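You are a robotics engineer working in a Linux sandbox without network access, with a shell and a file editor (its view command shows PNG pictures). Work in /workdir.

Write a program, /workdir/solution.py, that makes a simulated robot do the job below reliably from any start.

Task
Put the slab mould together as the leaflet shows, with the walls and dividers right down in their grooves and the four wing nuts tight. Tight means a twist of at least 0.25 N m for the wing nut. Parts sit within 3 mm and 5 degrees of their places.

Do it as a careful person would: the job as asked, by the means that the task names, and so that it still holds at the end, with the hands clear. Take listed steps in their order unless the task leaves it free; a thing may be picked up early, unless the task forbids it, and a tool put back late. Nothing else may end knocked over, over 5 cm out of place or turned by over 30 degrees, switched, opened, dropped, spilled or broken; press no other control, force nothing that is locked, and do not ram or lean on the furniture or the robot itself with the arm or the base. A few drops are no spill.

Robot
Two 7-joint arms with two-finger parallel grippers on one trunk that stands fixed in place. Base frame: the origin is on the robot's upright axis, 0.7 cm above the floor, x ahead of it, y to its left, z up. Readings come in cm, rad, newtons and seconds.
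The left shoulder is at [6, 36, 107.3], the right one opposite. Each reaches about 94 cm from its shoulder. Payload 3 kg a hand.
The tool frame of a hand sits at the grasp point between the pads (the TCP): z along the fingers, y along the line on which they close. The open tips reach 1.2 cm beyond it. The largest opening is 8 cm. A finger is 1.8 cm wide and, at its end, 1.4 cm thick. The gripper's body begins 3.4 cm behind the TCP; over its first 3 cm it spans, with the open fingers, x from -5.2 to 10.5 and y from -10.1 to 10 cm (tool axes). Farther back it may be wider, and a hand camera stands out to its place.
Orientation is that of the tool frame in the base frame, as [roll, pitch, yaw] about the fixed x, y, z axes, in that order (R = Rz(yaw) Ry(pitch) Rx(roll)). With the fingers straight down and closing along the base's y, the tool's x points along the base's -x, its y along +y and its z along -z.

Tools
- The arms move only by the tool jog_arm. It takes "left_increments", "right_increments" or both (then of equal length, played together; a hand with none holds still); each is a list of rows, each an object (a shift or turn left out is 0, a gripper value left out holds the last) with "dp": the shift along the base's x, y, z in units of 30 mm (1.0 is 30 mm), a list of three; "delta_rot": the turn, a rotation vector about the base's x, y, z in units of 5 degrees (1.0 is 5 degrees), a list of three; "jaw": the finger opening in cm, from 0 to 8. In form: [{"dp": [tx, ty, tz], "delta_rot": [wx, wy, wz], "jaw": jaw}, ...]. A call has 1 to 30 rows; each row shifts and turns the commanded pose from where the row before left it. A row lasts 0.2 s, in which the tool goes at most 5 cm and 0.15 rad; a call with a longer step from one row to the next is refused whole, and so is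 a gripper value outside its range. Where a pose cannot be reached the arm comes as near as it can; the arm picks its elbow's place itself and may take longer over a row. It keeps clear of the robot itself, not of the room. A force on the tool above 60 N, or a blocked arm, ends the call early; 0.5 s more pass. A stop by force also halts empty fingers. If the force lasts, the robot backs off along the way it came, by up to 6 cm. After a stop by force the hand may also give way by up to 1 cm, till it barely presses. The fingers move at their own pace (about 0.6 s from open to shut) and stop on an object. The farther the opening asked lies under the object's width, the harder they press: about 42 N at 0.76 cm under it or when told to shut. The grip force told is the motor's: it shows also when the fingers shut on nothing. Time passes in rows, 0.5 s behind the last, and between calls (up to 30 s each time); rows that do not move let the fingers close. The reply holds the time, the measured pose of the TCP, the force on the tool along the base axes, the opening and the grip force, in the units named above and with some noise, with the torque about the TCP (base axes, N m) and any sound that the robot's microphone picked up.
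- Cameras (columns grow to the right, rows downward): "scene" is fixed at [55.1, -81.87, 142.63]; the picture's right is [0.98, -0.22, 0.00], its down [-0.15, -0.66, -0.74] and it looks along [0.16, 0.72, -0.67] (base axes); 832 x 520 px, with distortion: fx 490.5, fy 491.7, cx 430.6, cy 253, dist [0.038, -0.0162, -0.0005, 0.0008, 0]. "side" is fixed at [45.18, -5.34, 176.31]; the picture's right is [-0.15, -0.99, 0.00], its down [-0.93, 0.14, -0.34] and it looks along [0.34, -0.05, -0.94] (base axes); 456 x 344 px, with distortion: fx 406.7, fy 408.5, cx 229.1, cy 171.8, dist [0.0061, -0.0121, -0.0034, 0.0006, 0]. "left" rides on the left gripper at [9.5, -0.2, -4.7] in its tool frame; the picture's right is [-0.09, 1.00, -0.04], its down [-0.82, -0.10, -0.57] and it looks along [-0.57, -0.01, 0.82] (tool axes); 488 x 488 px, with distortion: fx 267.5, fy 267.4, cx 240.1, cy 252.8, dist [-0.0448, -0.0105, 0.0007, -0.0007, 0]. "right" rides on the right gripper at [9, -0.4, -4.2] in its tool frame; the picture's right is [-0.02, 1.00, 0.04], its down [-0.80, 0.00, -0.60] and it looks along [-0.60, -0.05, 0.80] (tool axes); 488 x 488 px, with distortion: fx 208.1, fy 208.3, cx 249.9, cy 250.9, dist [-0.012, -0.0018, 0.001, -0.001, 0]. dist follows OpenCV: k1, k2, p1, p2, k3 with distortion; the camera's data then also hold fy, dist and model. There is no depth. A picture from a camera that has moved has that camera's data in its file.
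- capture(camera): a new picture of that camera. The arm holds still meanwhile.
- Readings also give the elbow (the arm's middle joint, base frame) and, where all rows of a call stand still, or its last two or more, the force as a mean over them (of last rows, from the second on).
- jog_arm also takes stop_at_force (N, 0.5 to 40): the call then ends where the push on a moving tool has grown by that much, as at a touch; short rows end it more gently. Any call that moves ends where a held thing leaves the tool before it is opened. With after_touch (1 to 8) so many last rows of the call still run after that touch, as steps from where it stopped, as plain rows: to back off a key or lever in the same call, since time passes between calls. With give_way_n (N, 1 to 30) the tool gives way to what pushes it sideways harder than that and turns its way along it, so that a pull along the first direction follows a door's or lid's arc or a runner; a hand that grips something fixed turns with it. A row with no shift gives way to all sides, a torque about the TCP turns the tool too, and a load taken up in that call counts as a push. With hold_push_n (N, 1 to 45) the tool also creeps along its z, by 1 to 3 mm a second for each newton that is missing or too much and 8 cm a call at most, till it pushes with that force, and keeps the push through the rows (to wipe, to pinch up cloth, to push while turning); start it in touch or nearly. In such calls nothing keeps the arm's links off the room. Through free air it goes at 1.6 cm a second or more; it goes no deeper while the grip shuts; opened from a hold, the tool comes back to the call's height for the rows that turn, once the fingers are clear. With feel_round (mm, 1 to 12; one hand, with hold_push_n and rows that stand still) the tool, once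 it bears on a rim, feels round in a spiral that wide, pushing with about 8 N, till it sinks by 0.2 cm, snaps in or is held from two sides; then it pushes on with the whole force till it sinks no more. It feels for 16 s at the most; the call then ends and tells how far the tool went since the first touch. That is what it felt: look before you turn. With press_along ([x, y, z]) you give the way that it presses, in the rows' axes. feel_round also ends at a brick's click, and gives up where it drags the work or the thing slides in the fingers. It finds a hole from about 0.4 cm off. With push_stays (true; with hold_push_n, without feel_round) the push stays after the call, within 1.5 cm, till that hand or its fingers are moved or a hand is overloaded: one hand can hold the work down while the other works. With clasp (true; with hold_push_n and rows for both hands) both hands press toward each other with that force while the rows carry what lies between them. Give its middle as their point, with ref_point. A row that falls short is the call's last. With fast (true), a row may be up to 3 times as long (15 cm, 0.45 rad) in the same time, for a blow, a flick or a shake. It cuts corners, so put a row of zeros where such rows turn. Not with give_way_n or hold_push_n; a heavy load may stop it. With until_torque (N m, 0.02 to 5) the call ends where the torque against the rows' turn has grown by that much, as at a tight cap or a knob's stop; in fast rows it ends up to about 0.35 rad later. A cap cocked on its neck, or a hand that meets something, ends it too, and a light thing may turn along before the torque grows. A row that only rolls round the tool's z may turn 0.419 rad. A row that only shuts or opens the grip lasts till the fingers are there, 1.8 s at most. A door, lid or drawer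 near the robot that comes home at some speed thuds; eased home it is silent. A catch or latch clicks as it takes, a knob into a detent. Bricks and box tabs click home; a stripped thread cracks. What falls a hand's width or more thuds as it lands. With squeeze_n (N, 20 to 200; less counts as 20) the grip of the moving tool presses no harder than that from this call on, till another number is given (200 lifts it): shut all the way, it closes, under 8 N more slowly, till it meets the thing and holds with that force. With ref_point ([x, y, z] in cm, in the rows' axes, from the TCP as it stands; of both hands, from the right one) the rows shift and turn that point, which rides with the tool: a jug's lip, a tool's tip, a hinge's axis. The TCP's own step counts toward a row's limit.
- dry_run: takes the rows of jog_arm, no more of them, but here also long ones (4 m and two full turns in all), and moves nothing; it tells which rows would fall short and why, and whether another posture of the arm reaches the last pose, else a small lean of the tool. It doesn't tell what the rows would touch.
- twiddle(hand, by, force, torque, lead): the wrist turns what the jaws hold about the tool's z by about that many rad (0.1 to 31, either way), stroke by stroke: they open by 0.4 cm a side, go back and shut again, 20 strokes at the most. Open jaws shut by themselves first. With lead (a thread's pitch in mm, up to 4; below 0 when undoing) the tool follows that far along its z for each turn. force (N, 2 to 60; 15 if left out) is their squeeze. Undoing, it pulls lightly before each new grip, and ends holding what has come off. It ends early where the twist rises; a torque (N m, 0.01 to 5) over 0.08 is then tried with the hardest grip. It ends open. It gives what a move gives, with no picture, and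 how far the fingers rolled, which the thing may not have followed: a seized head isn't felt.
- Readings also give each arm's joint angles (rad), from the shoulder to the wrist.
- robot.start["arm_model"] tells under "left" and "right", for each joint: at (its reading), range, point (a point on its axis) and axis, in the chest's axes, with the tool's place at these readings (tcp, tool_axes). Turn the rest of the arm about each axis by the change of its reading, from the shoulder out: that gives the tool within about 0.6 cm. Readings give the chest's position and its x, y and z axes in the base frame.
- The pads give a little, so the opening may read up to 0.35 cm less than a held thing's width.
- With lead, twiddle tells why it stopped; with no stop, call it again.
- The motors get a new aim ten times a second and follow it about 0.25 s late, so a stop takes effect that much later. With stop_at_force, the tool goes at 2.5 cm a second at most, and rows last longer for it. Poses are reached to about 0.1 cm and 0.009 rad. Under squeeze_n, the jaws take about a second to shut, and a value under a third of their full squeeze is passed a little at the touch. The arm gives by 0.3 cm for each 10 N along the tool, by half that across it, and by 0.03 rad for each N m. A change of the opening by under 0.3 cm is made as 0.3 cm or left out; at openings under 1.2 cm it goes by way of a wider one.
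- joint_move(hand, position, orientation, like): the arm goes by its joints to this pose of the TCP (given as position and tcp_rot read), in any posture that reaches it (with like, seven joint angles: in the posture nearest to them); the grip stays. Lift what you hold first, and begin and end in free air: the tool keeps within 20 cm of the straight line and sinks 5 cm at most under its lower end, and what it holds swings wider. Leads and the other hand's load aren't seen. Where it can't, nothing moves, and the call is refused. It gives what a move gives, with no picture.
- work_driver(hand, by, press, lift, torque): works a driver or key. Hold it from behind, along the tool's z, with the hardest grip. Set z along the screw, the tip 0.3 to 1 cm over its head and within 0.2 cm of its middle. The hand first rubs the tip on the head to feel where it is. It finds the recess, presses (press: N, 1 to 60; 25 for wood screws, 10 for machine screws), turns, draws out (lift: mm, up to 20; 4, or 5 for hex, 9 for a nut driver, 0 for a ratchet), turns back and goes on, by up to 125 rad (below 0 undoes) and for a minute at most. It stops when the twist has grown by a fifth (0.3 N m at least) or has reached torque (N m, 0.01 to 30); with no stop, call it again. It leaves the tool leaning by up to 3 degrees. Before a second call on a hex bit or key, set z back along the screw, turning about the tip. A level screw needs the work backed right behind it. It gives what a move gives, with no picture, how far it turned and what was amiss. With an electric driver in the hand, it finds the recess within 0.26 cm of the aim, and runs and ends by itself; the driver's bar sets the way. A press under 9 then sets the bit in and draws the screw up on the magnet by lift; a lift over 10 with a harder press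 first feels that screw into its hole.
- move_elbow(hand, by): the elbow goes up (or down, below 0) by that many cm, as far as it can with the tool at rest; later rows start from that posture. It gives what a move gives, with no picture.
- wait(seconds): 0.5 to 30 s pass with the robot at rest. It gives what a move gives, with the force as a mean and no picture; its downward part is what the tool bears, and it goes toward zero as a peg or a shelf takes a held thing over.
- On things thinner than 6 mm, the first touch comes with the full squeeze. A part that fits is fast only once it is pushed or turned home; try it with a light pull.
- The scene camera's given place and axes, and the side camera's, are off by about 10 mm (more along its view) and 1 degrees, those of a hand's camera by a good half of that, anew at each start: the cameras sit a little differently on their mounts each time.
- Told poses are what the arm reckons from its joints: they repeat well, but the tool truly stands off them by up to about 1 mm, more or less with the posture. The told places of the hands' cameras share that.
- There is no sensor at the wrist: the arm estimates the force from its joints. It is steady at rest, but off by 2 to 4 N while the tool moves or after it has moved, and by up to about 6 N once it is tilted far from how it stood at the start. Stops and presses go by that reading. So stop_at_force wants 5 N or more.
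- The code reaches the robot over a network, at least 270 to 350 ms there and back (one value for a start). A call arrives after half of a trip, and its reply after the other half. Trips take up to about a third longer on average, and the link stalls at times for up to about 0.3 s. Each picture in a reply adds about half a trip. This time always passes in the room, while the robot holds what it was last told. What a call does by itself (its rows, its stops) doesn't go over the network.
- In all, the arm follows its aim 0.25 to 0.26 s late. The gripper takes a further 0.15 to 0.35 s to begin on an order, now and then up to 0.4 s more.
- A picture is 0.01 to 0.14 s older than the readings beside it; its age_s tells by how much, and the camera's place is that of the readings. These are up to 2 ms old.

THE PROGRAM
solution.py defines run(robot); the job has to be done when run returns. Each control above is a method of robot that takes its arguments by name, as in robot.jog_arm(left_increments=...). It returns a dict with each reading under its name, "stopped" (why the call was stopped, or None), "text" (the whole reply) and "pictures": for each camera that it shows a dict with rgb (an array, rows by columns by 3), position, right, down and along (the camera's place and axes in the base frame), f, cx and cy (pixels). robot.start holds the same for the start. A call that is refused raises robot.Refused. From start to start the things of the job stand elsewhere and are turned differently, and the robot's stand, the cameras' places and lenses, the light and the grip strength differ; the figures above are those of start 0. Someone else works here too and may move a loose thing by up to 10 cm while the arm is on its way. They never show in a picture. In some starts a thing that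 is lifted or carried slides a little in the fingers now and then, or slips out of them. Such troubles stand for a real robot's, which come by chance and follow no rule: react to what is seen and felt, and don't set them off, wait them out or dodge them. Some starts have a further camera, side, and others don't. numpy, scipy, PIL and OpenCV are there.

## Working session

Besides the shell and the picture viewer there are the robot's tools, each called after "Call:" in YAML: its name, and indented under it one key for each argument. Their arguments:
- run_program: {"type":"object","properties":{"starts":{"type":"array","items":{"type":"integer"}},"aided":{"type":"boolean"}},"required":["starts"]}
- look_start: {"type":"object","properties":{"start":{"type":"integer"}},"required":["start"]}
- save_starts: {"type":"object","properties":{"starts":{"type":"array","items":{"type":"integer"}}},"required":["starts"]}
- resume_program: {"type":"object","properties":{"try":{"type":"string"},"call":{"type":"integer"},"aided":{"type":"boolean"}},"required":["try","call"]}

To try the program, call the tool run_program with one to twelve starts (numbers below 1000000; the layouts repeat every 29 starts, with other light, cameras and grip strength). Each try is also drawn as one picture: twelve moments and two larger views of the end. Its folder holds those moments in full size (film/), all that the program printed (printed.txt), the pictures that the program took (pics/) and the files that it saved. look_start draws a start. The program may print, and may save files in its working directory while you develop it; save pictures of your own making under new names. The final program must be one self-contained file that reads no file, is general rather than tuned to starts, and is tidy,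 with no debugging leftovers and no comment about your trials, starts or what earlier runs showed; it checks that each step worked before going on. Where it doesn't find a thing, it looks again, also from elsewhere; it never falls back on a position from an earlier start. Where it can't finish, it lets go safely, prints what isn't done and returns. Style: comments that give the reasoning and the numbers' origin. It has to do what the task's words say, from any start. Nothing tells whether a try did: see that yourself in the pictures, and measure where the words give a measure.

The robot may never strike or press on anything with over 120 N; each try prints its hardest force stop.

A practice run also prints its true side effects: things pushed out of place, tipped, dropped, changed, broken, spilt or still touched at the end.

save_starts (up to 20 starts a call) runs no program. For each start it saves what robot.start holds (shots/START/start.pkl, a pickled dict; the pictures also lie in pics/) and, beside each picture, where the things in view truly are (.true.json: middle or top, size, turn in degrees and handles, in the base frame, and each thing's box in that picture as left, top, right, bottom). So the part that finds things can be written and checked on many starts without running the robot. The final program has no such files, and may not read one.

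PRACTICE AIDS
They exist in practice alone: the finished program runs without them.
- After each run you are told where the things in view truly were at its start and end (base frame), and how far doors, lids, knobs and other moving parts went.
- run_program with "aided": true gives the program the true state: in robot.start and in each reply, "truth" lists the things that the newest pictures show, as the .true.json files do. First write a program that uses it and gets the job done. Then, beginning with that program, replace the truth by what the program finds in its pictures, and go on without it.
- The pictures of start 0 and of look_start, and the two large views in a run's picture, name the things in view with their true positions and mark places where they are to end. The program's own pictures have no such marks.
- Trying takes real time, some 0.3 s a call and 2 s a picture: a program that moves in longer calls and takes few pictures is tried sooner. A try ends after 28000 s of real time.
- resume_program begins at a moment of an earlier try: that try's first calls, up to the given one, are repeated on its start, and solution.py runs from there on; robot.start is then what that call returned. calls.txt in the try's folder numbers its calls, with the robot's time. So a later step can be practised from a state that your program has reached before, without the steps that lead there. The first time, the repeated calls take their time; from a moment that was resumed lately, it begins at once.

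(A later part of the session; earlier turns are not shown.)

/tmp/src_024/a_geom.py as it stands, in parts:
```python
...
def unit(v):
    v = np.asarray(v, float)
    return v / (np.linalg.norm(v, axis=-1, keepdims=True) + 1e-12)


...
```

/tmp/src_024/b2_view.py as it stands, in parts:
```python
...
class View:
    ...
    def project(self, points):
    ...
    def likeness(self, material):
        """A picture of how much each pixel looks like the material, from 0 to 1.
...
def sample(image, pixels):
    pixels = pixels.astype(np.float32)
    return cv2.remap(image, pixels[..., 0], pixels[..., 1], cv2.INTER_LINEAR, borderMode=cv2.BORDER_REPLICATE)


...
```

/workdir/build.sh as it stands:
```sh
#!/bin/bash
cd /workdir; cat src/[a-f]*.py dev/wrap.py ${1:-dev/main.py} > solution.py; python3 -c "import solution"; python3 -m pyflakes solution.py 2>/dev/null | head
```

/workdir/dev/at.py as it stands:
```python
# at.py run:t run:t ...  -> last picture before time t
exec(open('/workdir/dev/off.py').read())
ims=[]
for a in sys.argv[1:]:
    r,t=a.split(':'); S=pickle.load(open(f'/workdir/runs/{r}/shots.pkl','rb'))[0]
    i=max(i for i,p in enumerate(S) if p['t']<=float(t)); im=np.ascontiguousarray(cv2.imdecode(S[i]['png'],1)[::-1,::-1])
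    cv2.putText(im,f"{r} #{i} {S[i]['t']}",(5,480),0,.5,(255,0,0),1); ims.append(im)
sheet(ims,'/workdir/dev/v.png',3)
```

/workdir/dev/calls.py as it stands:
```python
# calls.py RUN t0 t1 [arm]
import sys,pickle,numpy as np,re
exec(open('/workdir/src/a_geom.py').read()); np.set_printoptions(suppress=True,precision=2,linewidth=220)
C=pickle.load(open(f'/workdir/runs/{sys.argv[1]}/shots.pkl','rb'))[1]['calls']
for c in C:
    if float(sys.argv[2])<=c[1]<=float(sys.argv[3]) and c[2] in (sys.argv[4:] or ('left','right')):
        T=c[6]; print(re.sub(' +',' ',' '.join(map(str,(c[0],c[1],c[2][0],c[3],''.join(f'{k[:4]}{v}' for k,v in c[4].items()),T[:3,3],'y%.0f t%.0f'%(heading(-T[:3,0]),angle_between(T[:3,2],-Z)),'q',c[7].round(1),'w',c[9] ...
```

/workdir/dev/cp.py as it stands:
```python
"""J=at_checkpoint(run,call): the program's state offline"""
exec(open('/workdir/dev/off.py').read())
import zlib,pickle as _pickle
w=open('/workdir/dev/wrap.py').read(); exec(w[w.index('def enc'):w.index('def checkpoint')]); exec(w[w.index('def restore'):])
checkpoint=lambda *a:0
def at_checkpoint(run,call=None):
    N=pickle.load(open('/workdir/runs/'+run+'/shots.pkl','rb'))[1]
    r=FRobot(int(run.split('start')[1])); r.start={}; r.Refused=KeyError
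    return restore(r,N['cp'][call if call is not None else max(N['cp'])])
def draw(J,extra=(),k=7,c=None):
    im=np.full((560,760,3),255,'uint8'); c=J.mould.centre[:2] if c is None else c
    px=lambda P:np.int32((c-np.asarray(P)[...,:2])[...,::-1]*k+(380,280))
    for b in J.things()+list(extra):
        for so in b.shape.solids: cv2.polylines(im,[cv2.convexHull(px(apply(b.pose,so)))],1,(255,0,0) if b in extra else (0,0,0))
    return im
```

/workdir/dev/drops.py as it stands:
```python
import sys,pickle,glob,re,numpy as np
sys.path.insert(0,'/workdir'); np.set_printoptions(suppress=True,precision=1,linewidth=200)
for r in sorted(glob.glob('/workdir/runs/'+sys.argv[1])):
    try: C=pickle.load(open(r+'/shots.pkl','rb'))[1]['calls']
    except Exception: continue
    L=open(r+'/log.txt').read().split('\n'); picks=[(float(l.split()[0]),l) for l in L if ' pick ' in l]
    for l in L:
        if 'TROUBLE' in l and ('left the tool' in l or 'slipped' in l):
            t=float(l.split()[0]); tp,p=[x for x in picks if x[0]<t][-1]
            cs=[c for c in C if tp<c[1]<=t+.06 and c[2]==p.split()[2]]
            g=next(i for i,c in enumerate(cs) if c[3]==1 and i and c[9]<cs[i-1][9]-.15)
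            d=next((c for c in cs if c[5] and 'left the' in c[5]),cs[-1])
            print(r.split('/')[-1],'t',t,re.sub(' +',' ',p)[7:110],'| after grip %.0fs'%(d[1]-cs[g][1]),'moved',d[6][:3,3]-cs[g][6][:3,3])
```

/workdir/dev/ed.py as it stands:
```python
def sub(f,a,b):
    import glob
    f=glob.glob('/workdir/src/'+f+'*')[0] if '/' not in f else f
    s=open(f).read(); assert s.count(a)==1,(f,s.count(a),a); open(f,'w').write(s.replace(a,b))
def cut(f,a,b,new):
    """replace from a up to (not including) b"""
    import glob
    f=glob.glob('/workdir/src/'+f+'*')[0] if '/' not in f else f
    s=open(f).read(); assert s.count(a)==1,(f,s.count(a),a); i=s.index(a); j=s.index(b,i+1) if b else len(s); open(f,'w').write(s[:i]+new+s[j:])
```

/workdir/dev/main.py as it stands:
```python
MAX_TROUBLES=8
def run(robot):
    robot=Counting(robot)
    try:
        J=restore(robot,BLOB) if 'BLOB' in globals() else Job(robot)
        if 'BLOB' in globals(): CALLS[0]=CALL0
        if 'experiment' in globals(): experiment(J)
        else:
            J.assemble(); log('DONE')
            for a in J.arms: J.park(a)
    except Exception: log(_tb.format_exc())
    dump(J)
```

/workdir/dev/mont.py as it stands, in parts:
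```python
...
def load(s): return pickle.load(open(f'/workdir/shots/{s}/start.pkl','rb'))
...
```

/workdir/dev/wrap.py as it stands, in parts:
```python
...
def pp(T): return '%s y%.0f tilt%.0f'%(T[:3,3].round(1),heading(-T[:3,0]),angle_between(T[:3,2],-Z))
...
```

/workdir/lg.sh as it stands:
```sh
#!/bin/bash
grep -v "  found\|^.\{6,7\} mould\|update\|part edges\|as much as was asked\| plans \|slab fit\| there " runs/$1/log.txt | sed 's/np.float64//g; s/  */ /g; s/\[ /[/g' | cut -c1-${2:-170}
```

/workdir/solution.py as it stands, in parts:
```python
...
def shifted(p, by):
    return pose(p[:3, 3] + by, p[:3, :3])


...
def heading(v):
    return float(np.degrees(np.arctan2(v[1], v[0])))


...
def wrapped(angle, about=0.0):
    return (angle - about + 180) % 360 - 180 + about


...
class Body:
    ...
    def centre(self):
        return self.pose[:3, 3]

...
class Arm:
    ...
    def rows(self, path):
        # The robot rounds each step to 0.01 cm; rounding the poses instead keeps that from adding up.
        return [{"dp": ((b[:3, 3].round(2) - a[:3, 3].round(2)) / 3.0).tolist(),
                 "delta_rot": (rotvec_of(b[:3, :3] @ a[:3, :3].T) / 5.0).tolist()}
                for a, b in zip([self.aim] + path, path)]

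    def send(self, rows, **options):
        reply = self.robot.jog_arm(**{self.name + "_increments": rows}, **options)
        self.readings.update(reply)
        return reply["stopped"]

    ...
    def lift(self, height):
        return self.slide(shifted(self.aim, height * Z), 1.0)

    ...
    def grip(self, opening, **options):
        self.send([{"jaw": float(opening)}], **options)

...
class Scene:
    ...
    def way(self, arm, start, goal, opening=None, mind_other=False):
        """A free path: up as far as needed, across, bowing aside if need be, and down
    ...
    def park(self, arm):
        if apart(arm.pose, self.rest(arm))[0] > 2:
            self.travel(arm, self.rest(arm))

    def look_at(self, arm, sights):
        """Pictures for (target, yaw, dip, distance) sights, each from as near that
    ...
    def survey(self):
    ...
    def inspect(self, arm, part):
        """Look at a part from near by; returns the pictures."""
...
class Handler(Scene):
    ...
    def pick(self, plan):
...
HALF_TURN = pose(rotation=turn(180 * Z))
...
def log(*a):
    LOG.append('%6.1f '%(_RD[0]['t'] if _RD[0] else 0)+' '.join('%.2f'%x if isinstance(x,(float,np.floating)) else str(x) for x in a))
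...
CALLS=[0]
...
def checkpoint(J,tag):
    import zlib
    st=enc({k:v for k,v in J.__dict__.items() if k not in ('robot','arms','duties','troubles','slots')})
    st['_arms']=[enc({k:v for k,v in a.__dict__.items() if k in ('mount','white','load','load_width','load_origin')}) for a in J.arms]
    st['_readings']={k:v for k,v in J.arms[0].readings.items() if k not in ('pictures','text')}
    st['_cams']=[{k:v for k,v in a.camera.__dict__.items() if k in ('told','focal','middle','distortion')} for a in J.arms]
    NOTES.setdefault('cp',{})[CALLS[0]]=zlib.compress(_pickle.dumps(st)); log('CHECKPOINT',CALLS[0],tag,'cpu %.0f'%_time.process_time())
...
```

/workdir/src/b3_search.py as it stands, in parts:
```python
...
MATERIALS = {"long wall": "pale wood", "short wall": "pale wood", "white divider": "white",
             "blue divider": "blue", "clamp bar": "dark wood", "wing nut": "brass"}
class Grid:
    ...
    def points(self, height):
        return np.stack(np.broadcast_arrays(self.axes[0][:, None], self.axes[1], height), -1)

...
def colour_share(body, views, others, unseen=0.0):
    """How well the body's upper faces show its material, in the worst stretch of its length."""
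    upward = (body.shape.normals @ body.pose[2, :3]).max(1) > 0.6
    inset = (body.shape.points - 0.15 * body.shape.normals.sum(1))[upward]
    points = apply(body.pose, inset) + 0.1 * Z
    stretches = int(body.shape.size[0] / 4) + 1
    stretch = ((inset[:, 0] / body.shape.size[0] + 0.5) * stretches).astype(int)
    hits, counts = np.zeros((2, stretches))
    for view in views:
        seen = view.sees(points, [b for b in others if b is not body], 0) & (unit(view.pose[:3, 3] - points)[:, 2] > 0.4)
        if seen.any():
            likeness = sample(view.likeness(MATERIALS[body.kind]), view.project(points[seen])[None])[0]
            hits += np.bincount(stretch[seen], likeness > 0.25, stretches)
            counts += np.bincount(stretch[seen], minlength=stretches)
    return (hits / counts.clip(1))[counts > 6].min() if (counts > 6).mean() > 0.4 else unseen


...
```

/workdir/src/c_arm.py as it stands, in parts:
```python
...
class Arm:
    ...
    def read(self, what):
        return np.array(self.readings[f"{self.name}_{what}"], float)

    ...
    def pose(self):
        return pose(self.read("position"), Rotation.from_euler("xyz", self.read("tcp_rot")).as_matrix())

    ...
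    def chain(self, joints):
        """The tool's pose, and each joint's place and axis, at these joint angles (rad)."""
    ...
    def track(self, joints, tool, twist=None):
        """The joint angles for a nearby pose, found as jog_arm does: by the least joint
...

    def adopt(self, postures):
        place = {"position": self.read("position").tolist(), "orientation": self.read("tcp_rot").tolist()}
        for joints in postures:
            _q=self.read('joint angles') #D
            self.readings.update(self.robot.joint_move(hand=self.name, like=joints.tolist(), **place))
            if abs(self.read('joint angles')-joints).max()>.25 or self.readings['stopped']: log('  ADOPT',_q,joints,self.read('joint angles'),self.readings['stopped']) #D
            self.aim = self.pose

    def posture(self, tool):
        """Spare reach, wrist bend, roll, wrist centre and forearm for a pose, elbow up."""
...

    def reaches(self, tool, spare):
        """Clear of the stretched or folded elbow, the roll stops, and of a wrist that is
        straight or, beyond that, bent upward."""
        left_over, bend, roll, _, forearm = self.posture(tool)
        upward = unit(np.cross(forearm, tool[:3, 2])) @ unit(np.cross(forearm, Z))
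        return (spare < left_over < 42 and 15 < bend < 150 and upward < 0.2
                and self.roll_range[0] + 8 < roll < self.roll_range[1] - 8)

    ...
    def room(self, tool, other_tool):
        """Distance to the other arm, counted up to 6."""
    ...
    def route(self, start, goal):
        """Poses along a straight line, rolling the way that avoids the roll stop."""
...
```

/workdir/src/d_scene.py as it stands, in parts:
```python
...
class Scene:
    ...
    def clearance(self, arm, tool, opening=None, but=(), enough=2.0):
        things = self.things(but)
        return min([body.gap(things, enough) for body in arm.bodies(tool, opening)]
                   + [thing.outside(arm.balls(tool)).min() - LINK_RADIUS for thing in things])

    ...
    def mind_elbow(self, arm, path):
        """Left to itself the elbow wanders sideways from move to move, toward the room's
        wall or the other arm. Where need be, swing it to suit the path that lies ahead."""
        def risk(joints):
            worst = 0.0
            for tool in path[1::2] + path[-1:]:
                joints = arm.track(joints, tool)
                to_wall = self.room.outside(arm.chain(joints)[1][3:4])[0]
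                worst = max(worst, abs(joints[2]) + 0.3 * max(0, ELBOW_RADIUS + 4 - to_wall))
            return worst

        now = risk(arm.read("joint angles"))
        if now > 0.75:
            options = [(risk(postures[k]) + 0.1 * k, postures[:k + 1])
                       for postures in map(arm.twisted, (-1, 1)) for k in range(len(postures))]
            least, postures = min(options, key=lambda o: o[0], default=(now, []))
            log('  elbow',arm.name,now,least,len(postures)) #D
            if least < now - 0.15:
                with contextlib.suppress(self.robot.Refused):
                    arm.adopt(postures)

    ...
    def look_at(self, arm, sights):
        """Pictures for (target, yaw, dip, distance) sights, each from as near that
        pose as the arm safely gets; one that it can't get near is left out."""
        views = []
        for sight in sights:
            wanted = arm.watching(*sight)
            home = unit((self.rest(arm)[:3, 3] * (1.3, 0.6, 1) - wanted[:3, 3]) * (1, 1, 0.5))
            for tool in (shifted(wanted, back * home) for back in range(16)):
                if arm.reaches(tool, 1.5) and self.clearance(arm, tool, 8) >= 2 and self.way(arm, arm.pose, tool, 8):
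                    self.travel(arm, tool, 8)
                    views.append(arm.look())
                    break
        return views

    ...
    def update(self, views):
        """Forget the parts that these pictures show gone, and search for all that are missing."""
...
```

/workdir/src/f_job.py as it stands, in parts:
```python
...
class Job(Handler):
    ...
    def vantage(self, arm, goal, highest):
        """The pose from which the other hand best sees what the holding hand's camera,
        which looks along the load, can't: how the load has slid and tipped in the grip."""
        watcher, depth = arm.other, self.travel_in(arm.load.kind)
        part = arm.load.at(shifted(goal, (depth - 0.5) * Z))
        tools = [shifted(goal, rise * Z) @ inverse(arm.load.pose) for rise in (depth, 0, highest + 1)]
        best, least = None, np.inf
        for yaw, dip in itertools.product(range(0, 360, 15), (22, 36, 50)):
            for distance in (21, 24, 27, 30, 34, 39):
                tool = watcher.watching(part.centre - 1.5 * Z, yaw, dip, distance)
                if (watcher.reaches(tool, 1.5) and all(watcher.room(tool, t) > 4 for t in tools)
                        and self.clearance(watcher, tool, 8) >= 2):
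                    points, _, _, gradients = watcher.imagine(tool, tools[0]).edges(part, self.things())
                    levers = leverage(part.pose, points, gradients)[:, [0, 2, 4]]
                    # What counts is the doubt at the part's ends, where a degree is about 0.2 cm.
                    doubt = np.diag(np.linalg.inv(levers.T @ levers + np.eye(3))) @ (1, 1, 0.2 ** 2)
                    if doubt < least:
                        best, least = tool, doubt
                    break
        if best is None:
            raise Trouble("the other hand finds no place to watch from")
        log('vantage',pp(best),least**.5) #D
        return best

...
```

```bash
cd /workdir && cat /tmp/a.txt /tmp/b.txt | sort -n | sed 's/wi:/n:/g'; grep -h -B6 "divider has moved" runs/024_start{91,98,107}/log.txt | grep "there\|pick\|slab fit" | sed 's/  */ /g' | cut -c1-120
```

```text
0 pull(c3.1 b-1.7 clamp bar) cl:r3 >0(8,1) pull(c0.6 b-1.7) lo:l5 lo:l3 sh:l5 sh:l3 wh:r8 wh:r4 bl:r3 bl:r2 cl:r3 cl:r2 n:l2 n:l2 n:l4 n:l10/30/30 >90(13,1) n:l30/26/51 >38(9,1) n:l22 >0(15,9) n:r2 32s
1 pull(c0.4 b-1.1) lo:l3 lo:l2 sh:l5 sh:l4 wh:r3 wh:r2 bl:r5 bl:r2 cl:r7 cl:r2 n:l2 n:l10/30/30 >30(11,1) n:l2 n:l2 >0(11,1) n:l2 n:l4 >0(12,1) n:l24 >0(3,9) n:r2 18s
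2 pull(c0.6 b-1.7) lo:l4 lo:l3 sh:l4 sh:l3 wh:r8 wh:r6 bl:r3 bl:r2 cl:r8 cl:r2 n:l2 n:l2 n:l11/15/15 >90(16,1) n:l4 >0(13,1) n:l2 n:l23/26/51 >38(11,1) n:l22 >0(9,9) n:r2 36s
3 pull(c0.6 b-1.0) lo:l4 lo:l3 sh:l7 sh:l4 wh:r3 wh:r2 bl:r3 bl:r2 cl:r12 cl:r4 n:l2 n:l2 n:l2/0/0 >90(9,1) n:l6/10/55 >25(9,1) n:l4 n:l20/26/51 >38(9,1) n:l24 >0(3,9) n:r2 24s
4 pull(c1.1 b-0.6) lo:l3 lo:l2 sh:l7 sh:l4 wh:r4 wh:r3 SHOVE8 [-4.  0.] bl:r7 bl:r2 cl:r6 cl:r3 n:l2 n:l2/0/0 >90(9,1) n:l8/0/0 >90(15,1) n:l6/15/50 >25(4,1) n:l2 n:l25/26/51 >38(7,1) n:l2 n:l25/26/51 >38(7,1) n:l24 >0(2,9) n:r2 92s
5 pull(c0.3 b-1.0) lo:l4 lo:l2 sh:l4 sh:l3 wh:r8 wh:r7 bl:r6 bl:r2 cl:r7 cl:r2 n:l2 n:l13/40/25 >25(11,2) n:l2 n:l7/10/55 >25(11,2) n:l2 n:l10/40/25 >25(10,2) n:l22 >0(10,9) n:r2 27s
6 pull(c0.5 b-1.3) lo:l4 lo:l2 sh:l4 sh:l3 wh:r6 wh:r4 bl:r3 bl:r2 cl:r4 cl:r3 n:l2 n:l2/0/0 >90(12,1) n:l5/10/55 >25(8,1) n:l2 n:l9/10/55 >25(8,1) n:l2 n:l28/48/29 >38(11,1) n:l22 >0(13,9) n:r2 22s
7 pull(c2.2 b-1.5 wing nut) n:l9/0/0 >90(11,1) pull(c0.5 b-1.5) lo:l4 lo:l2 sh:l4 sh:l3 wh:r6 wh:r4 bl:r3 bl:r2 cl:r3 cl:r2 n:l2 n:l2/0/0 >90(11,1) n:l2 >0(16,1) n:l2 n:l2/0/0 >115(13,1) n:l24/26/54 >35(11,1) n:l21/26/54 >35(10,1) n:l2 >0(12,1) n:l2 n:l2 >0(13,1) n:l23 >0(9,10) n:r2 39s
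8 pull(c0.3 b-1.6) lo:l3 lo:l2 sh:l3 sh:l2 wh:r4 wh:r3 bl:r5 bl:r2 cl:r3 cl:r2 n:l2 n:l4 n:l2/0/0 >90(9,1) n:l8/0/0 >90(15,1) n:l23/26/51 >38(5,1) n:l2 n:l22/26/51 >38(11,1) n:l2 33s
9 pull(c0.3 b-1.7) lo:l4 lo:l2 SHOVEinf sh:l25 sh:l3 wh:r4 wh:r3 bl:r12 bl:r2 cl:r4 cl:r2 n:l2 n:l8/10/10 >90(9,1) n:l5/15/15 >90(14,1) n:l8/0/0 >90(5,1) n:l21/26/51 >38(10,1) n:l8/10/10 >115(8,1) n:l24/48/29 >38(8,1) n:l2 n:l2 >0(11,1) n:l2 n:l21/26/51 >38(9,1) n:l2 >0(9,1) n:l22 >0(10,9) n:r2 173s
10 pull(c2.6 b-1.0) lo:l5 lo:l4 sh:l5 sh:l3 wh:r7 wh:r6 bl:r13 bl:r3 cl:r6 cl:r4 n:l2 n:l2 n:l5/15/50 >25(8,1) n:l2 n:l5/15/50 >25(8,1) n:l23 >0(10,9) n:r2 33s
11 pull(c0.4 b-1.3) lo:l4 lo:l2 sh:l3 sh:l2 wh:r6 wh:r6 bl:r3 bl:r2 cl:r38 cl:r2 n:l2 n:l4 n:l6/21/44 >25(9,1) n:l2 n:l10/30/30 >90(9,1) n:l21/26/51 >38(9,1) n:l22 >0(8,9) n:r2 44s
12 pull(c0.3 b-1.5) lo:l3 lo:l2 SHOVE12 [4. 0.] sh:l12 sh:l2 wh:r4 wh:r3 bl:r3 bl:r2 cl:r3 cl:r2 n:l2 n:l8 n:l11/30/30 >30(9,1) n:l2 n:l18/0/55 >35(8,1) n:l22 >0(11,9) n:r2 82s
13 pull(c1.6 b-1.1) lo:l3 lo:l2 SHOVE21 [ 7. -0.] sh:l18 sh:l4 wh:r6 wh:r3 bl:r3 bl:r2 cl:r17 cl:r2 n:l2 n:l2 n:l6/0/0 >90(8,1) n:l6/10/10 >90(10,1) n:l19/31/49 >35(8,1) n:l2 n:l24/26/51 >38(8,1) n:l24 >0(1,9) n:r2 100s
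14 pull(c0.5 b-1.1) lo:l3 lo:l2 sh:l3 sh:l2 wh:r4 wh:r3 bl:r10 bl:r2 cl:r3 cl:r2 n:l2 n:l21/30/30 >90(16,1) n:l8/0/0 >90(9,1) n:l2/0/0 >90(16,1) n:l23/26/51 >38(9,1) n:l2 n:l21/26/51 >38(9,1) n:l2 n:l20/26/51 >38(10,1) n:l22 >0(12,9) n:r2 50s
15 pull(c0.6 b-1.3) lo:l3 lo:l2 sh:l3 sh:l2 wh:r3 wh:r2 bl:r7 bl:r2 cl:r6 cl:r4 n:l2 n:l2 n:l4/10/10 >90(15,1) n:l2 >0(13,1) n:l2 n:l26/26/54 >35(11,1) n:l9 25s
16 pull(c0.5 b-1.5) lo:l4 lo:l2 sh:l4 sh:l3 wh:r3 wh:r2 bl:r10 bl:r2 cl:r3 cl:r2 n:l2 n:l4 n:l12/30/30 >90(8,1) n:l6/0/0 >90(14,1) n:l24/26/51 >38(9,1) n:l8 n:l21/26/51 >38(8,1) n:l22 >0(15,9) n:r2 40s
17 pull(c0.3 b-1.0) lo:l3 lo:l2 sh:l6 sh:l3 wh:r3 wh:r2 bl:r3 bl:r2 cl:r11 cl:r3 n:l11/10/50 >30(9,1) n:l2 n:l2 n:l6/10/50 >30(9,1) n:l2 n:l8/0/0 >90(9,1) n:l20/26/54 >35(9,2) n:l24 >0(3,9) n:r2 24s
18 pull(c0.4 b-1.5) lo:l3 lo:l3 sh:l3 sh:l2 wh:r11 wh:r12 bl:r3 bl:r2 cl:r5 cl:r4 n:l2 n:l5 n:l7/10/55 >25(6,1) n:l2 n:l6/10/55 >25(11,1) n:l5 51s
19 pull(c0.4 b-1.2) lo:l5 lo:l4 sh:l4 sh:l3 wh:r4 wh:r3 bl:r3 bl:r2 cl:r17 cl:r2 n:r2 n:l2 n:l2/0/0 >90(16,1) n:l2 >0(8,1) n:l2 n:l26/26/51 >38(10,1) n:l2 35s
20 pull(c0.5 b-1.3) SHOVE14 [4. 0.] lo:l22 lo:l2 sh:l3 sh:l2 wh:r4 wh:r4 bl:r19 bl:r2 cl:r5 cl:r2 n:l2 n:l2 n:l11/10/55 >25(10,1) n:l4 n:l5/15/15 >90(8,1) n:l22/26/51 >38(10,1) n:l25 >0(6,9) n:r2 159s
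21 pull(c0.5 b-1.4) lo:l5 lo:l4 sh:l6 sh:l4 wh:r3 wh:r2 bl:r3 bl:r2 cl:r6 cl:r2 n:l2/0/0 >90(14,1) n:l6/10/50 >30(5,1) n:l2 n:l2/0/0 >90(6,1) n:l2 >0(14,1) n:l2 n:l22/26/51 >38(9,1) n:l21/26/51 >38(5,1) n:l2 n:l9 >0(14,1) n:l22 >0(10,9) n:r2 37s
22 pull(c0.4 b-1.0) lo:l3 lo:l2 sh:l5 sh:l3 wh:r4 wh:r3 bl:r3 bl:r2 cl:r7 cl:r2 n:l2 n:l12 n:l2 n:l2 >0(8,1) n:l24 >0(11,9) n:r2 15s
23 pull(c0.5 b-1.2) lo:l4 lo:l3 sh:l3 sh:l2 wh:r4 wh:r4 bl:r14 bl:r2 cl:r15 cl:r2 n:l2 n:l11/10/50 >30(8,1) n:l2 n:l4/0/0 >90(10,1) n:l8/0/0 >90(18,1) n:l20/26/51 >38(9,1) n:l2 n:l30/26/51 >38(9,1) n:l22 >0(11,9) n:r2 68s
24 pull(c1.3 b-1.2) lo:l3 lo:l2 sh:l4 sh:l3 wh:r3 wh:r2 bl:r3 bl:r2 cl:r9 cl:r4 n:l2 n:l2 n:l2 n:l6 >0(9,1) n:l22 >0(11,10) n:r2 15s
25 pull(c2.9 b-0.9) lo:l20 lo:l2 sh:l10 sh:l11 wh:r4 wh:r4 bl:r9 bl:r2 cl:r4 cl:r3 n:l2 n:l4 n:l7/10/55 >25(8,1) n:l2/0/0 >90(15,1) n:l2 >0(8,1) n:l2 n:l17/26/54 >35(10,1) n:l2 >0(10,1) n:l25 >0(-1,10) n:r2 71s
26 pull(c0.5 b-2.4) lo:l3 lo:l2 sh:l3 sh:l2 wh:r4 wh:r3 bl:r3 bl:r2 cl:r3 cl:r2 n:l2 n:l19/0/55 >35(11,1) n:l2 n:l2/0/0 >90(9,1) n:l2 >0(15,1) n:l2 n:l18/26/54 >35(9,1) n:l22 >0(12,10) n:r2 22s
27 pull(c5.5 b1.0) lo:l9 lo:l10 sh:l11 sh:l7 wh:r5 wh:r5 bl:r3 bl:r2 cl:r9 cl:r4 n:l2 n:l8/15/50 >25(10,1) n:l2 n:l4/0/0 >90(10,1) n:l5/15/15 >90(15,1) n:l24/26/51 >38(10,1) n:l2 n:l25/26/51 >38(10,1) n:l25 >0(-1,9) n:r3 39s
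28 pull(c0.4 b-1.5) lo:l4 lo:l3 sh:l3 sh:l2 wh:r19 wh:r3 bl:r3 bl:r2 cl:r7 cl:r2 n:l2 n:l2 n:l3 n:l5/15/50 >25(9,1) n:l23 >0(8,9) n:r2 37s
 772.5 slab fit [-0.03 -0.04 -0.08] 0.84
 772.5 pick right blue divider [ 74.2 -29.2 79. ] y-1 tilt0 off [0. 0. 1.13] open 1.78 cost 1.71
 778.1 there 0.14 opening 1.80
 697.4 slab fit [ 0.02 -0.13 -0.16] 0.93
 697.4 pick right blue divider [ 82.6 -26.6 79. ] y-19 tilt0 off [0. 0. 1.11] open 1.78 cost 1.71
 705.0 there 0.36 opening 1.79
 971.1 slab fit [ 0.01 0.06 -0.09] 0.82
 971.1 pick right blue divider [ 81. -26.3 79.7] y5 tilt0 off [0. 0. 2.08] open 0.99 cost 8.97
 982.8 there 0.31 opening 0.95
 995.5 slab fit [-0.01 -0.01 -0. ] 0.87
 995.5 pick right blue divider [ 71.7 -29.1 78.8] y2 tilt0 off [-5.41 -0. 1.18] open 1.79 cost 9.56
1008.6 there 0.00 opening 1.74
1021.4 slab fit [ 0.01 -0.02 0.06] 0.81
1021.4 pick right blue divider [ 82.3 -26.2 79.7] y5 tilt0 off [ 1.35 -0. 2.08] open 1.29 cost 8.62
1034.2 there 0.38 opening 1.30
```

```bash
cd /workdir && python3 dev/at.py 024_start91:778.2 024_start98:705.1 024_start107:982.9 024_start107:1008.7 024_start107:1034.3 024_start112:646.7
```

```text
(no output)
```

View /workdir/dev/v.png

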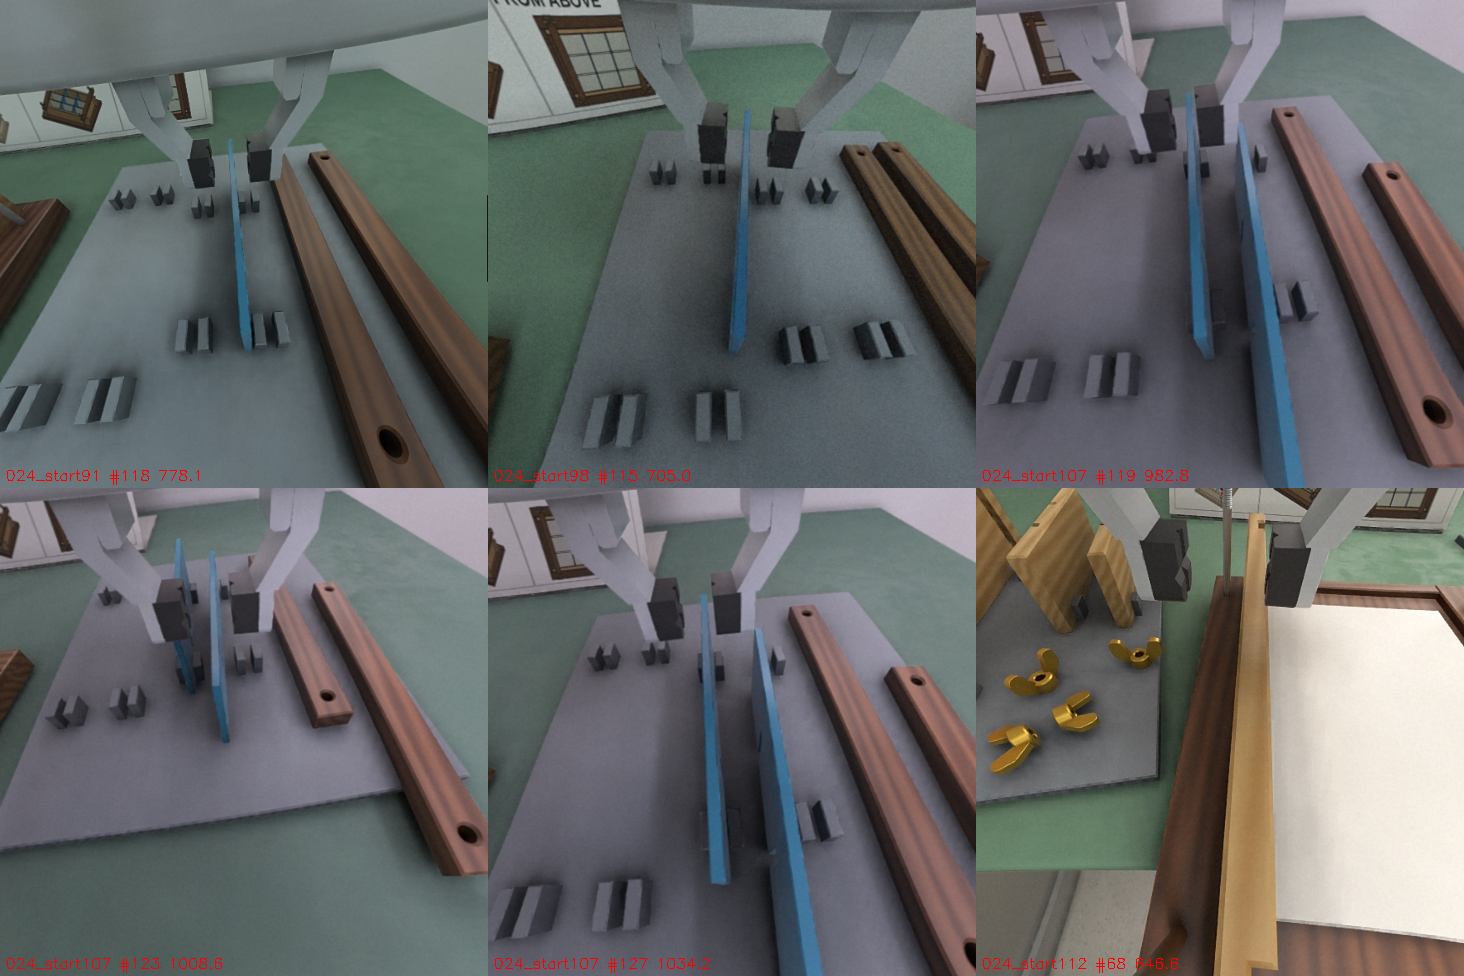

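```bash
cd /workdir && cat > /tmp/e.py <<'EOF'
exec(open('dev/ed.py').read())
sub('b3','''            likeness = sample(view.likeness(MATERIALS[body.kind]), view.project(points[seen])[None])[0]
''','''            likeness = sample(view.likeness(MATERIALS[body.kind]), view.project(points[seen] + beside[:, None])).max(0)
''')
sub('b3','''    stretches = int(body.shape.size[0] / 4) + 1
''','''    beside = np.outer((-0.2, 0, 0.2), unit(np.cross(Z, body.pose[:3, 0])))   # the doubt about its place
    stretches = int(body.shape.size[0] / 4) + 1
''')
EOF
python3 /tmp/e.py; python3 dev/calls.py 024_start99 540 900 left | cut -c1-130; grep "elbow left\|ADOPT\|vantage" runs/024_start99/log.txt | sed 's/  */ /g'| awk '$1>500 && $1<900'; ./lg.sh 024_start99 | awk '$1>800 && $1<880'
```

```text
193 540.4 l 10 stop6.0 [82.59 26.81 78.38] y4 t0 q [ 0.1 1.1 -0. 1.1 0. 1. 0.2] w 2.55 F [ 0.1 -0.6 -0.3] 
194 541.7 l 1 [82.59 26.82 78.4 ] y3 t0 q [ 0.1 1.1 -0. 1. 0. 1. 0.2] w 1.1 F [-1. 0.4 2.1] 
198 550.5 l 1 [82.58 26.8 80.54] y3 t0 q [ 0.1 1.1 -0. 1.1 0. 1. 0.2] w 1.1 F [-0.4 -0.6 -0.6] 
199 555.0 l 18 [64.16 9.47 87.76] y-15 t0 q [ 0.4 0.5 0.1 1.9 -0.1 0.8 0.2] w 1.1 F [-1. 0.4 -0.8] 
202 558.7 l 6 stop10 [64.38 9.53 85. ] y-15 t1 q [ 0.4 0.6 0.1 1.9 -0.1 0.7 0.2] w 1.1 F [-0.2 0.2 -0.4] 
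205 561.5 l 2 stop20 [64.26 9.52 84.6 ] y-14 t1 q [ 0.4 0.6 0.1 1.8 -0.1 0.7 0.2] w 1.1 F [ 0.3 0.8 -0.9] 
206 568.7 l 30 stop25 [64.27 9.6 83.71] y-15 t1 q [ 0.4 0.6 0.1 1.8 -0.1 0.7 0.2] w 1.1 F [ 0.1 1.6 -1.3] 
209 571.1 l 1 stop20 [64.27 9.6 83.7 ] y-15 t1 q [ 0.4 0.6 0.1 1.8 -0.1 0.7 0.2] w 1.1 F [ 0. 1.5 -1.3] 
210 575.8 l 18 stop12 [64.34 9.51 79.23] y-15 t0 q [ 0.4 0.7 0.1 1.8 -0.1 0.6 0.2] w 1.1 F [-0.4 0. 0. ] row 18 
211 577.1 l 1 [64.27 9.58 79.22] y-15 t1 q [ 0.4 0.7 0.1 1.8 -0.1 0.6 0.2] w 2.3 F [-0.8 -0.2 -0.1] 
212 579.0 l 5 [64.22 9.6 83.53] y-15 t1 q [ 0.4 0.6 0.1 1.8 -0.1 0.7 0.2] w 2.3 F [-0.9 1.2 -1.4] 
217 592.1 l 21 [44.98 39.95 99.34] y-0 t0 q [ 0. -0.4 -0.1 2.7 -0.1 0.8 -0.1] w 2.3 F [0.1 0.1 0. ] 
228 622.3 l 30 [40.86 4.65 98.53] y-15 t44 q [-0.4 -0.5 1.3 2.8 -0.1 -0.2 0.8] w 8.0 F [-1.7 0.1 0.2] 
257 687.0 l 23 [52.38 14.84 95.34] y-60 t44 q [ 1.9 -0.6 -1.6 2.7 0.3 -0.1 -1.2] w 8.0 F [-1.3 0.1 1.1] 
287 751.5 l 14 [67.6 13.22 95.3 ] y-105 t44 q [ 2.4 -0.9 -2. 1.8 -0. 0.9 -1.6] w 8.0 F [ 0.4 -1. 2.8] 
317 813.3 l 7 [68.98 18.32 95.48] y-106 t44 q [ 2.4 -0.9 -2.1 1.7 0. 1. -1.7] w 8.0 F [ 0.5 -0.6 3. ] row 7 (
318 819.0 l 23 [45.02 39.99 99.31] y-0 t0 q [ 2.1 0.6 -2.2 2.6 0.6 1. -0.6] w 8.0 F [-0.4 -0.6 -0.2] 
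338 860.8 l 23 [69.4 19.73 95.32] y-105 t44 q [ 0.7 0.7 -0.8 1.6 1.2 1.5 -2.3] w 8.0 F [1.4 0.2 2.1] 
 541.7 vantage [57.7 -6.9 95.7] y60 tilt44 0.04
 614.6 vantage [40.9 4.6 98.6] y-15 tilt44 0.04
 614.6 elbow left 1.25 1.16 1
 680.8 vantage [52.5 14.8 95.4] y-60 tilt44 0.04
 680.8 elbow left 3.54 3.54 0
 747.3 vantage [67.6 13.2 95.3] y-105 tilt44 0.04
 747.3 elbow left 3.78 3.78 0
 810.0 vantage [69.4 19.7 95.4] y-105 tilt44 0.04
 810.0 elbow left 4.32 5.65 1
 813.3 elbow left 4.01 5.95 1
 853.2 vantage [69.4 19.7 95.4] y-105 tilt44 0.04
 853.2 elbow left 4.35 1.99 1
 810.0 left 0.00 grip 0.37 span 0.37 dz -0.02 [0.9 0. 0.7]
 810.0 vantage [69.4 19.7 95.4] y-105 tilt44 0.04
 810.0 elbow left 4.32 5.65 1
 813.3 joints [2.42 -0.92 -2.02 1.77 -0.04 0.91 -1.61] [2.38 -0.9 -2.06 1.71 0. 1.02 -1.7 ] [30.7 49.39 123.9 ] [69. 18.3 95.5] y-106 tilt44
 813.3 STOP left stopped in row 7 (left hand): the arm was blocked (forearm on something outside); the commanded pose is now the measured one [0.5 -0.6 3. ] 
 813.3 TROUBLE the left hand did not arrive: stopped in row 7 (left hand): the arm was blocked (forearm on something outside); the commanded pose is now the measured one
 813.3 CHECKPOINT 317 ('blue divider',) cpu 117
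 813.3 elbow left 4.01 5.95 1
 823.3 set down [70.9 -29. 79.9] y-3 tilt0 left 2.00 [1.8 0.5 -1.4]
 839.8 pick right blue divider [70.9 -28.9 77.9] y176 tilt0 off [0. -0. 1.07] open 1.77 cost 2.22
 853.2 left -0.02 grip 0.37 span 0.37 dz 0.00 [1.8 0.2 1.2]
 853.2 vantage [69.4 19.7 95.4] y-105 tilt44 0.04
 853.2 elbow left 4.35 1.99 1
 867.3 in hand [-0.01 0.03 0.03] [0. -0.34 0. ] shares [0.88, 0.82] arms [-0.06 -0.08 0.07] views [125, 126]
 867.3 hover error [-0.06 -0.11 2.74] [-0.49 -0.22 0.01]
 871.0 in hand [-0.06 0.03 0.03] [0. 0.13 0.01] shares [0.83, 0.77] arms [-0.03 -0.1 0.04] views [127, 128]
 871.0 hover error [0. -0.01 -0.02] [0.21 0.09 0.08]
```

```bash
cd /workdir && cat > dev/t1.py <<'EOF'
exec(open('/workdir/dev/cp.py').read())
np.set_printoptions(precision=1)
for r in sorted(glob.glob('/workdir/runs/02[0234]*')):
    try: N=pickle.load(open(r+'/shots.pkl','rb'))[1]; J=at_checkpoint(r.split('/')[-1])
    except Exception as e: continue
    A={a.name:a for a in J.arms}; last={}
    for c in N.get('calls',[]):
        a=A[c[2]]; q=c[7]
        if abs(q[2])>1.0 and c[2] in last and abs(last[c[2]][7][2])<=1.0:
            l=last[c[2]]
            print(r[-12:],c[1],c[2][0],'from',pp(l[6]),np.array(a.posture(l[6])[:2]),'q3 %.1f'%l[7][2],'to',pp(c[6]),np.array(a.posture(c[6])[:2]),q)
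        last[c[2]]=c
EOF
OMP_NUM_THREADS=1 python3 dev/t1.py | sed 's/  */ /g'; python3 -c "
import pickle;s=pickle.load(open('/workdir/shots/0/start.pkl','rb'));print(s['arm_model']['left']['range'],s['arm_model']['left']['at'])"
```

```text
024_start114 1166.8 l from [78. 18.2 79. ] y-175 tilt10 [ 7.2 56.8] q3 0.3 to [70.8 36.4 78.9] y-120 tilt60 [19.5 46.3] [ 1.1 1.3 -1.1 2. -0.7 0. -0.9]
024_start114 1647.4 l from [74.8 35.2 79.6] y-152 tilt51 [16.6 24.3] q3 -0.7 to [75. 35.2 86.9] y24 tilt7 [14. 50.4] [ 0.9 1.1 -1.1 1.7 1. 1. -0.1]
/024_start94 2044.9 r from [ 53.1 -13. 88.6] y71 tilt0 [28.2 46.8] q3 0.8 to [ 53.1 -12.9 88.6] y162 tilt0 [28.3 46.5] [-0.6 0.5 1.1 2.3 -0.7 0.7 -1.9]
/024_start99 622.3 l from [45. 40. 99.3] y-0 tilt0 [39.1 59.7] q3 -0.1 to [40.9 4.6 98.5] y-15 tilt44 [39.9 17.3] [-0.4 -0.5 1.3 2.8 -0.1 -0.2 0.8]
[[-2.86234, 2.86234], [-1.72788, 1.72788], [-2.86234, 2.86234], [0.10472, 3.03687], [-2.86234, 2.86234], [-0.57596, 3.12414], [-3.64774, 2.07694]] [0.36617, -0.07435, 0.10437, 2.26247, 0.0096, 0.9533, 0.46408]
```

```bash
cd /workdir && cat > /tmp/e.py <<'EOF'
exec(open('dev/ed.py').read())
sub('c_','def reaches(self, tool, spare):','def reaches(self, tool, spare, least_bend=15):')
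sub('c_','15 < bend < 150','least_bend < bend < 150')
sub('d_','if arm.reaches(tool, 1.5) and self.clearance','if arm.reaches(tool, 1.5, 22) and self.clearance')
sub('f_','watcher.reaches(tool, 1.5) and','watcher.reaches(tool, 1.5, 30) and')
sub('c_','''    def adopt(self, postures):''','''    def untwisted(self):
        """The posture that has the tool where it is and the elbow on top, as at the start."""
        joints = self.model["at"]
        for tool in self.route(self.chain(joints)[0], self.pose):
            joints = self.track(joints, tool, 0)
        return joints

    def adopt(self, postures):''')
sub('d_','''        now = risk(arm.read("joint angles"))
''','''        angles = arm.read("joint angles")
        now = risk(angles)
''')
sub('d_','''            least, postures = min(options''','''            if abs(angles[2]) > 1.2:   # from there no small steps lead back; one swing does, given room
                swung = [arm.chain(joints)[0] for joints in np.linspace(angles, arm.untwisted(), 15)]
                if all(self.clearance(arm, tool) >= 2 and arm.room(tool, arm.other.pose) > 3 for tool in swung):
                    options.append((risk(arm.untwisted()) + 0.5, [arm.untwisted()]))
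            least, postures = min(options''')
EOF
python3 /tmp/e.py; cat > dev/t1.py <<'EOF'
exec(open('/workdir/dev/cp.py').read())
np.set_printoptions(precision=1)
J=at_checkpoint('024_start99',317); L=J.arms[0]
for c in pickle.load(open('/workdir/runs/024_start99/shots.pkl','rb'))[1]['calls']:
    if c[0] in (228,257,287,318):
        L.readings.update({'left_joint angles':c[7],'left_position':c[6][:3,3],'left_tcp_rot':Rotation.from_matrix(c[6][:3,:3]).as_euler('xyz')})
        u=L.untwisted(); print(c[7],u,[(L.chain(j)[0]-c[6])[:3,3] for j in np.linspace(c[7],u,5)], min(J.clearance(L,L.chain(j)[0]) for j in np.linspace(c[7],u,15)))
EOF
OMP_NUM_THREADS=1 python3 dev/t1.py | sed 's/  */ /g; s/array//g'; python3 dev/calls.py 024_start99 805 830 right; python3 - <<'EOF'
import pickle
for c in pickle.load(open('/workdir/runs/024_start99/shots.pkl','rb'))[1]['calls']:
    if 820<c[1]<824: print(c[0],c[5])
EOF
```

```text
[-0.4 -0.5 1.3 2.8 -0.1 -0.2 0.8] [ 0.7 -0.2 0. 2.6 -1.7 0.3 2. ] [([-0., -0., 0.]), ([-2.3, -3. , 2.1]), ([-3.2, -3.4, 2.7]), ([-2.5, -2.1, 1.8]), ([-0., -0., 0.])] 2.0
[ 1.9 -0.6 -1.6 2.7 0.3 -0.1 -1.2] [ 0.4 -0. 0. 2.5 1.6 0.4 -2.1] [([-0., -0., 0.]), ([2.1, 3.6, 6.4]), ([2. , 4.4, 8.2]), ([1.2, 2.9, 5.3]), ([0., 0., 0.])] 2.0
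[ 2.4 -0.9 -2. 1.8 -0. 0.9 -1.6] [ 0.2 0.5 0. 1.7 0.9 1.2 -2.1] [([ 0. , 0.1, -0. ]), ([ 0.6, 8.8, 29.5]), ([-3.6, 4. , 36.8]), ([-0.8, -1.4, 21.5]), ([-0., 0., -0.])] 2.0
[ 2.1 0.6 -2.2 2.6 0.6 1. -0.6] [-0.1 -0.4 0. 2.7 0. 0.8 -0.1] [([-0., -0., -0.]), ([ -5.3, 1.8, -12.1]), ([ -7. , -1.6, -15.1]), ([-3.5, -3.2, -9.6]), ([-0., -0., 0.])] 2.0
313 805.0 r 1 [ 70.91 -28.93 81.53] y-3 t0 q [ 0.4 0.7 -0.3 1.8 0.3 0.7 -0. ] w 1.73 F [-1.3 0.2 1.3] 
315 808.5 r 10 stop6.0 [ 70.93 -28.95 77.83] y-4 t0 q [ 0.4 0.8 -0.3 1.8 0.3 0.6 -0. ] w 1.73 F [ 0.8 -0.1 0.6] 
316 810.0 r 1 [ 70.93 -28.96 77.82] y-4 t0 q [ 0.4 0.8 -0.3 1.8 0.3 0.6 -0. ] w 0.37 F [0.9 0. 0.7] 
319 820.1 r 1 [ 70.94 -28.99 79.9 ] y-4 t0 q [ 0.4 0.7 -0.3 1.8 0.3 0.7 -0. ] w 0.37 F [ 1.9 0.2 -1.3] 
320 821.8 r 4 [ 70.88 -28.96 79.91] y-4 t0 q [ 0.4 0.7 -0.3 1.8 0.3 0.7 -0. ] w 0.23 F [ 2.2 1. -0.9] 
321 823.3 r 16 stop5.0 [ 70.92 -28.96 79.91] y-3 t0 q [ 0.4 0.7 -0.3 1.8 0.3 0.7 -0. ] w 0.23 F [ 1.8 0.5 -1.4] row 3 (
322 824.5 r 1 [ 70.92 -28.96 79.91] y-4 t0 q [ 0.4 0.7 -0.3 1.8 0.3 0.7 -0. ] w 0.23 F [ 1.8 0.4 -1. ] 
323 826.0 r 1 [ 70.93 -28.97 79.95] y-4 t0 q [ 0.4 0.7 -0.3 1.8 0.3 0.7 -0. ] w 1.43 F [ 0.9 -0.5 -0.2] 
324 827.9 r 5 [ 70.91 -29. 84.17] y-4 t0 q [ 0.4 0.6 -0.3 1.8 0.3 0.7 0. ] w 1.43 F [-0.4 -1. -0.2] 
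319 None
320 None
321 stopped in row 3 (right hand): the force on the tool changed by as much as was asked; the commanded pose now lies on the row's line, as far along as the tool got
```

```bash
cd /workdir && python3 dev/drops.py '02[0-4]*' | cut -c1-170; cat > dev/x6.py <<'EOF'
def experiment(J):
    J.survey(); checkpoint(J,'surveyed')
    rnd=np.random.default_rng(int(J.mould.centre[0]*1000))
    for kind in ('long wall','white divider','short wall','blue divider'):
      try:
        slots=[(0,J.mould.pose@s@h) for s in J.slots(kind) for h in (pose(),HALF_TURN)]
        plans=[J.plan(p,J.arms,[(0,shifted(p.pose,10*Z))]) for p in J.loose if p.kind==kind]
        plans=[p for p in plans if p]
        if not plans: continue
        plan=plans[rnd.integers(len(plans))]; arm=plan.arm; part=plan.part
        J.inspect(arm,part)
        if part not in J.loose: continue
        plan=J.plan(part,J.arms,[(0,shifted(part.pose,10*Z))]); J.pick(plan)
        goal=shifted(arm.pose,(J.mould.centre-(12,0,0)-arm.pose[:3,3])*(1,1,0)+10*Z)
        path=J.way(arm,arm.pose,goal); arm.aim=arm.pose
        k=rnd.integers(2,7); rows=arm.rows(path[:k+2]); rows[k]['jaw']=arm.opening+1.2
        arm.send(rows); arm.aim=arm.pose; arm.load=None; arm.grip(8)
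        log('DROP',kind,k,pp(arm.pose),arm.pose[:3,3]-(part.pose@plan.grasp)[:3,3]); arm.lift(4)
        checkpoint(J,'dropped'); rec=dict(kind=kind,cp=CALLS[0],origin=part.pose)
        def sights(c,yaw):
            yaw=wrapped(2*yaw)/2
            return [(c,yaw+arm.side*way,dip,12+.45*part.shape.size[0]) for way,dip in ((0,62),(-90,92),(-90,66))]
        v=J.look_at(arm,[(part.centre,0,75,30)])
        truth=J.robot.capture(camera=arm.name).get('truth',[])
        rec['truth']=truth
        v+=J.look_at(arm,sights(part.centre,heading(part.pose[:3,0]))); rec['first']=[x.index for x in v]
        name={'long wall':'long m','short wall':'short m','white divider':'long w','blue divider':'short b'}[kind]
        c=[t for t in truth if t['name'].startswith(name) and all(np.linalg.norm(b.centre-t['centre'])>1 for b in J.loose)]
        log('TRUE',[(t['centre'],t['yaw'],t['tilt'],t['foot_top_z']) for t in c],J.bench.height)
        if c: rec['second']=[x.index for x in J.look_at(arm,sights(np.array(c[0]['centre']),heading(part.pose[:3,0])))]
        NOTES.setdefault('drops',[]).append(rec)
        J.update(v); J.park(arm)
      except Trouble as e: log('TROUBLE',e); arm.load=None; arm.aim=arm.pose; arm.lift(5)
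EOF
./build.sh; cat dev/x6.py >> solution.py
```

```text
024_start112 t 366.3 pick left long wall [78.1 34.9 79.4] y8 tilt0 off [-1.3 0. 2.53] open 1.45 cost 20.95 | after grip 9s moved [ 0.  -0.   6.1]
024_start112 t 625.9 pick left long wall [76.9 34.7 78.5] y8 tilt0 off [0. 0. 1.63] open 2.61 cost 3.36 | after grip 9s moved [-0.  -0.   7.3]
024_start112 t 963.2 pick right long wall [63.9 -6.5 79.6] y173 tilt0 off [-0. -0. 1.63] open 2.61 cost 1.74 | after grip 8s moved [-0.1 -0.  10.6]
024_start114 t 270.1 pick left long wall [80.4 28.6 79.1] y11 tilt0 off [0. 0. 1.47] open 2.54 cost 22.71 | after grip 10s moved [-0.4 -0.8 11.7]
024_start114 t 1119.7 pick left wing nut [69.7 16.7 76.4] y11 tilt0 off [0. 0. 0.4] open 2.83 cost 1.71 | after grip 4s moved [-0.9 -3.8 10.7]
024_start115 t 264.2 pick left long wall [77.6 43. 79.2] y-6 tilt0 off [0. 0. 1.48] open 2.55 cost 3.76 | after grip 9s moved [-0.1 -0.1 11.8]
024_start87 t 1575.0 pick left wing nut [78. 19.1 75.7] y-67 tilt15 off [0.28 0.51 0.3 ] open 4.69 cost 4.71 | after grip 8s moved [-2.9  2.7  2.4]
024_start91 t 1251.8 pick left wing nut [65.6 22.8 77.2] y-15 tilt10 off [-0.01 1.44 0.9 ] open 5.34 cost 18.51 | after grip 6s moved [ 4.5 15.7  3.3]
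024_start94 t 653.6 pick right white divider [ 74. -26. 78.7] y-16 tilt10 off [-2.41 -0. 1.33] open 1.81 cost 3.70 | after grip 5s moved [ 0.  -0.   5.4]
024_start98 t 1701.8 pick left wing nut [63. 26.1 77.3] y-108 tilt15 off [-0.2 0.89 0.3 ] open 4.79 cost 4.81 | after grip 10s moved [3.3 1.9 4.5]
```

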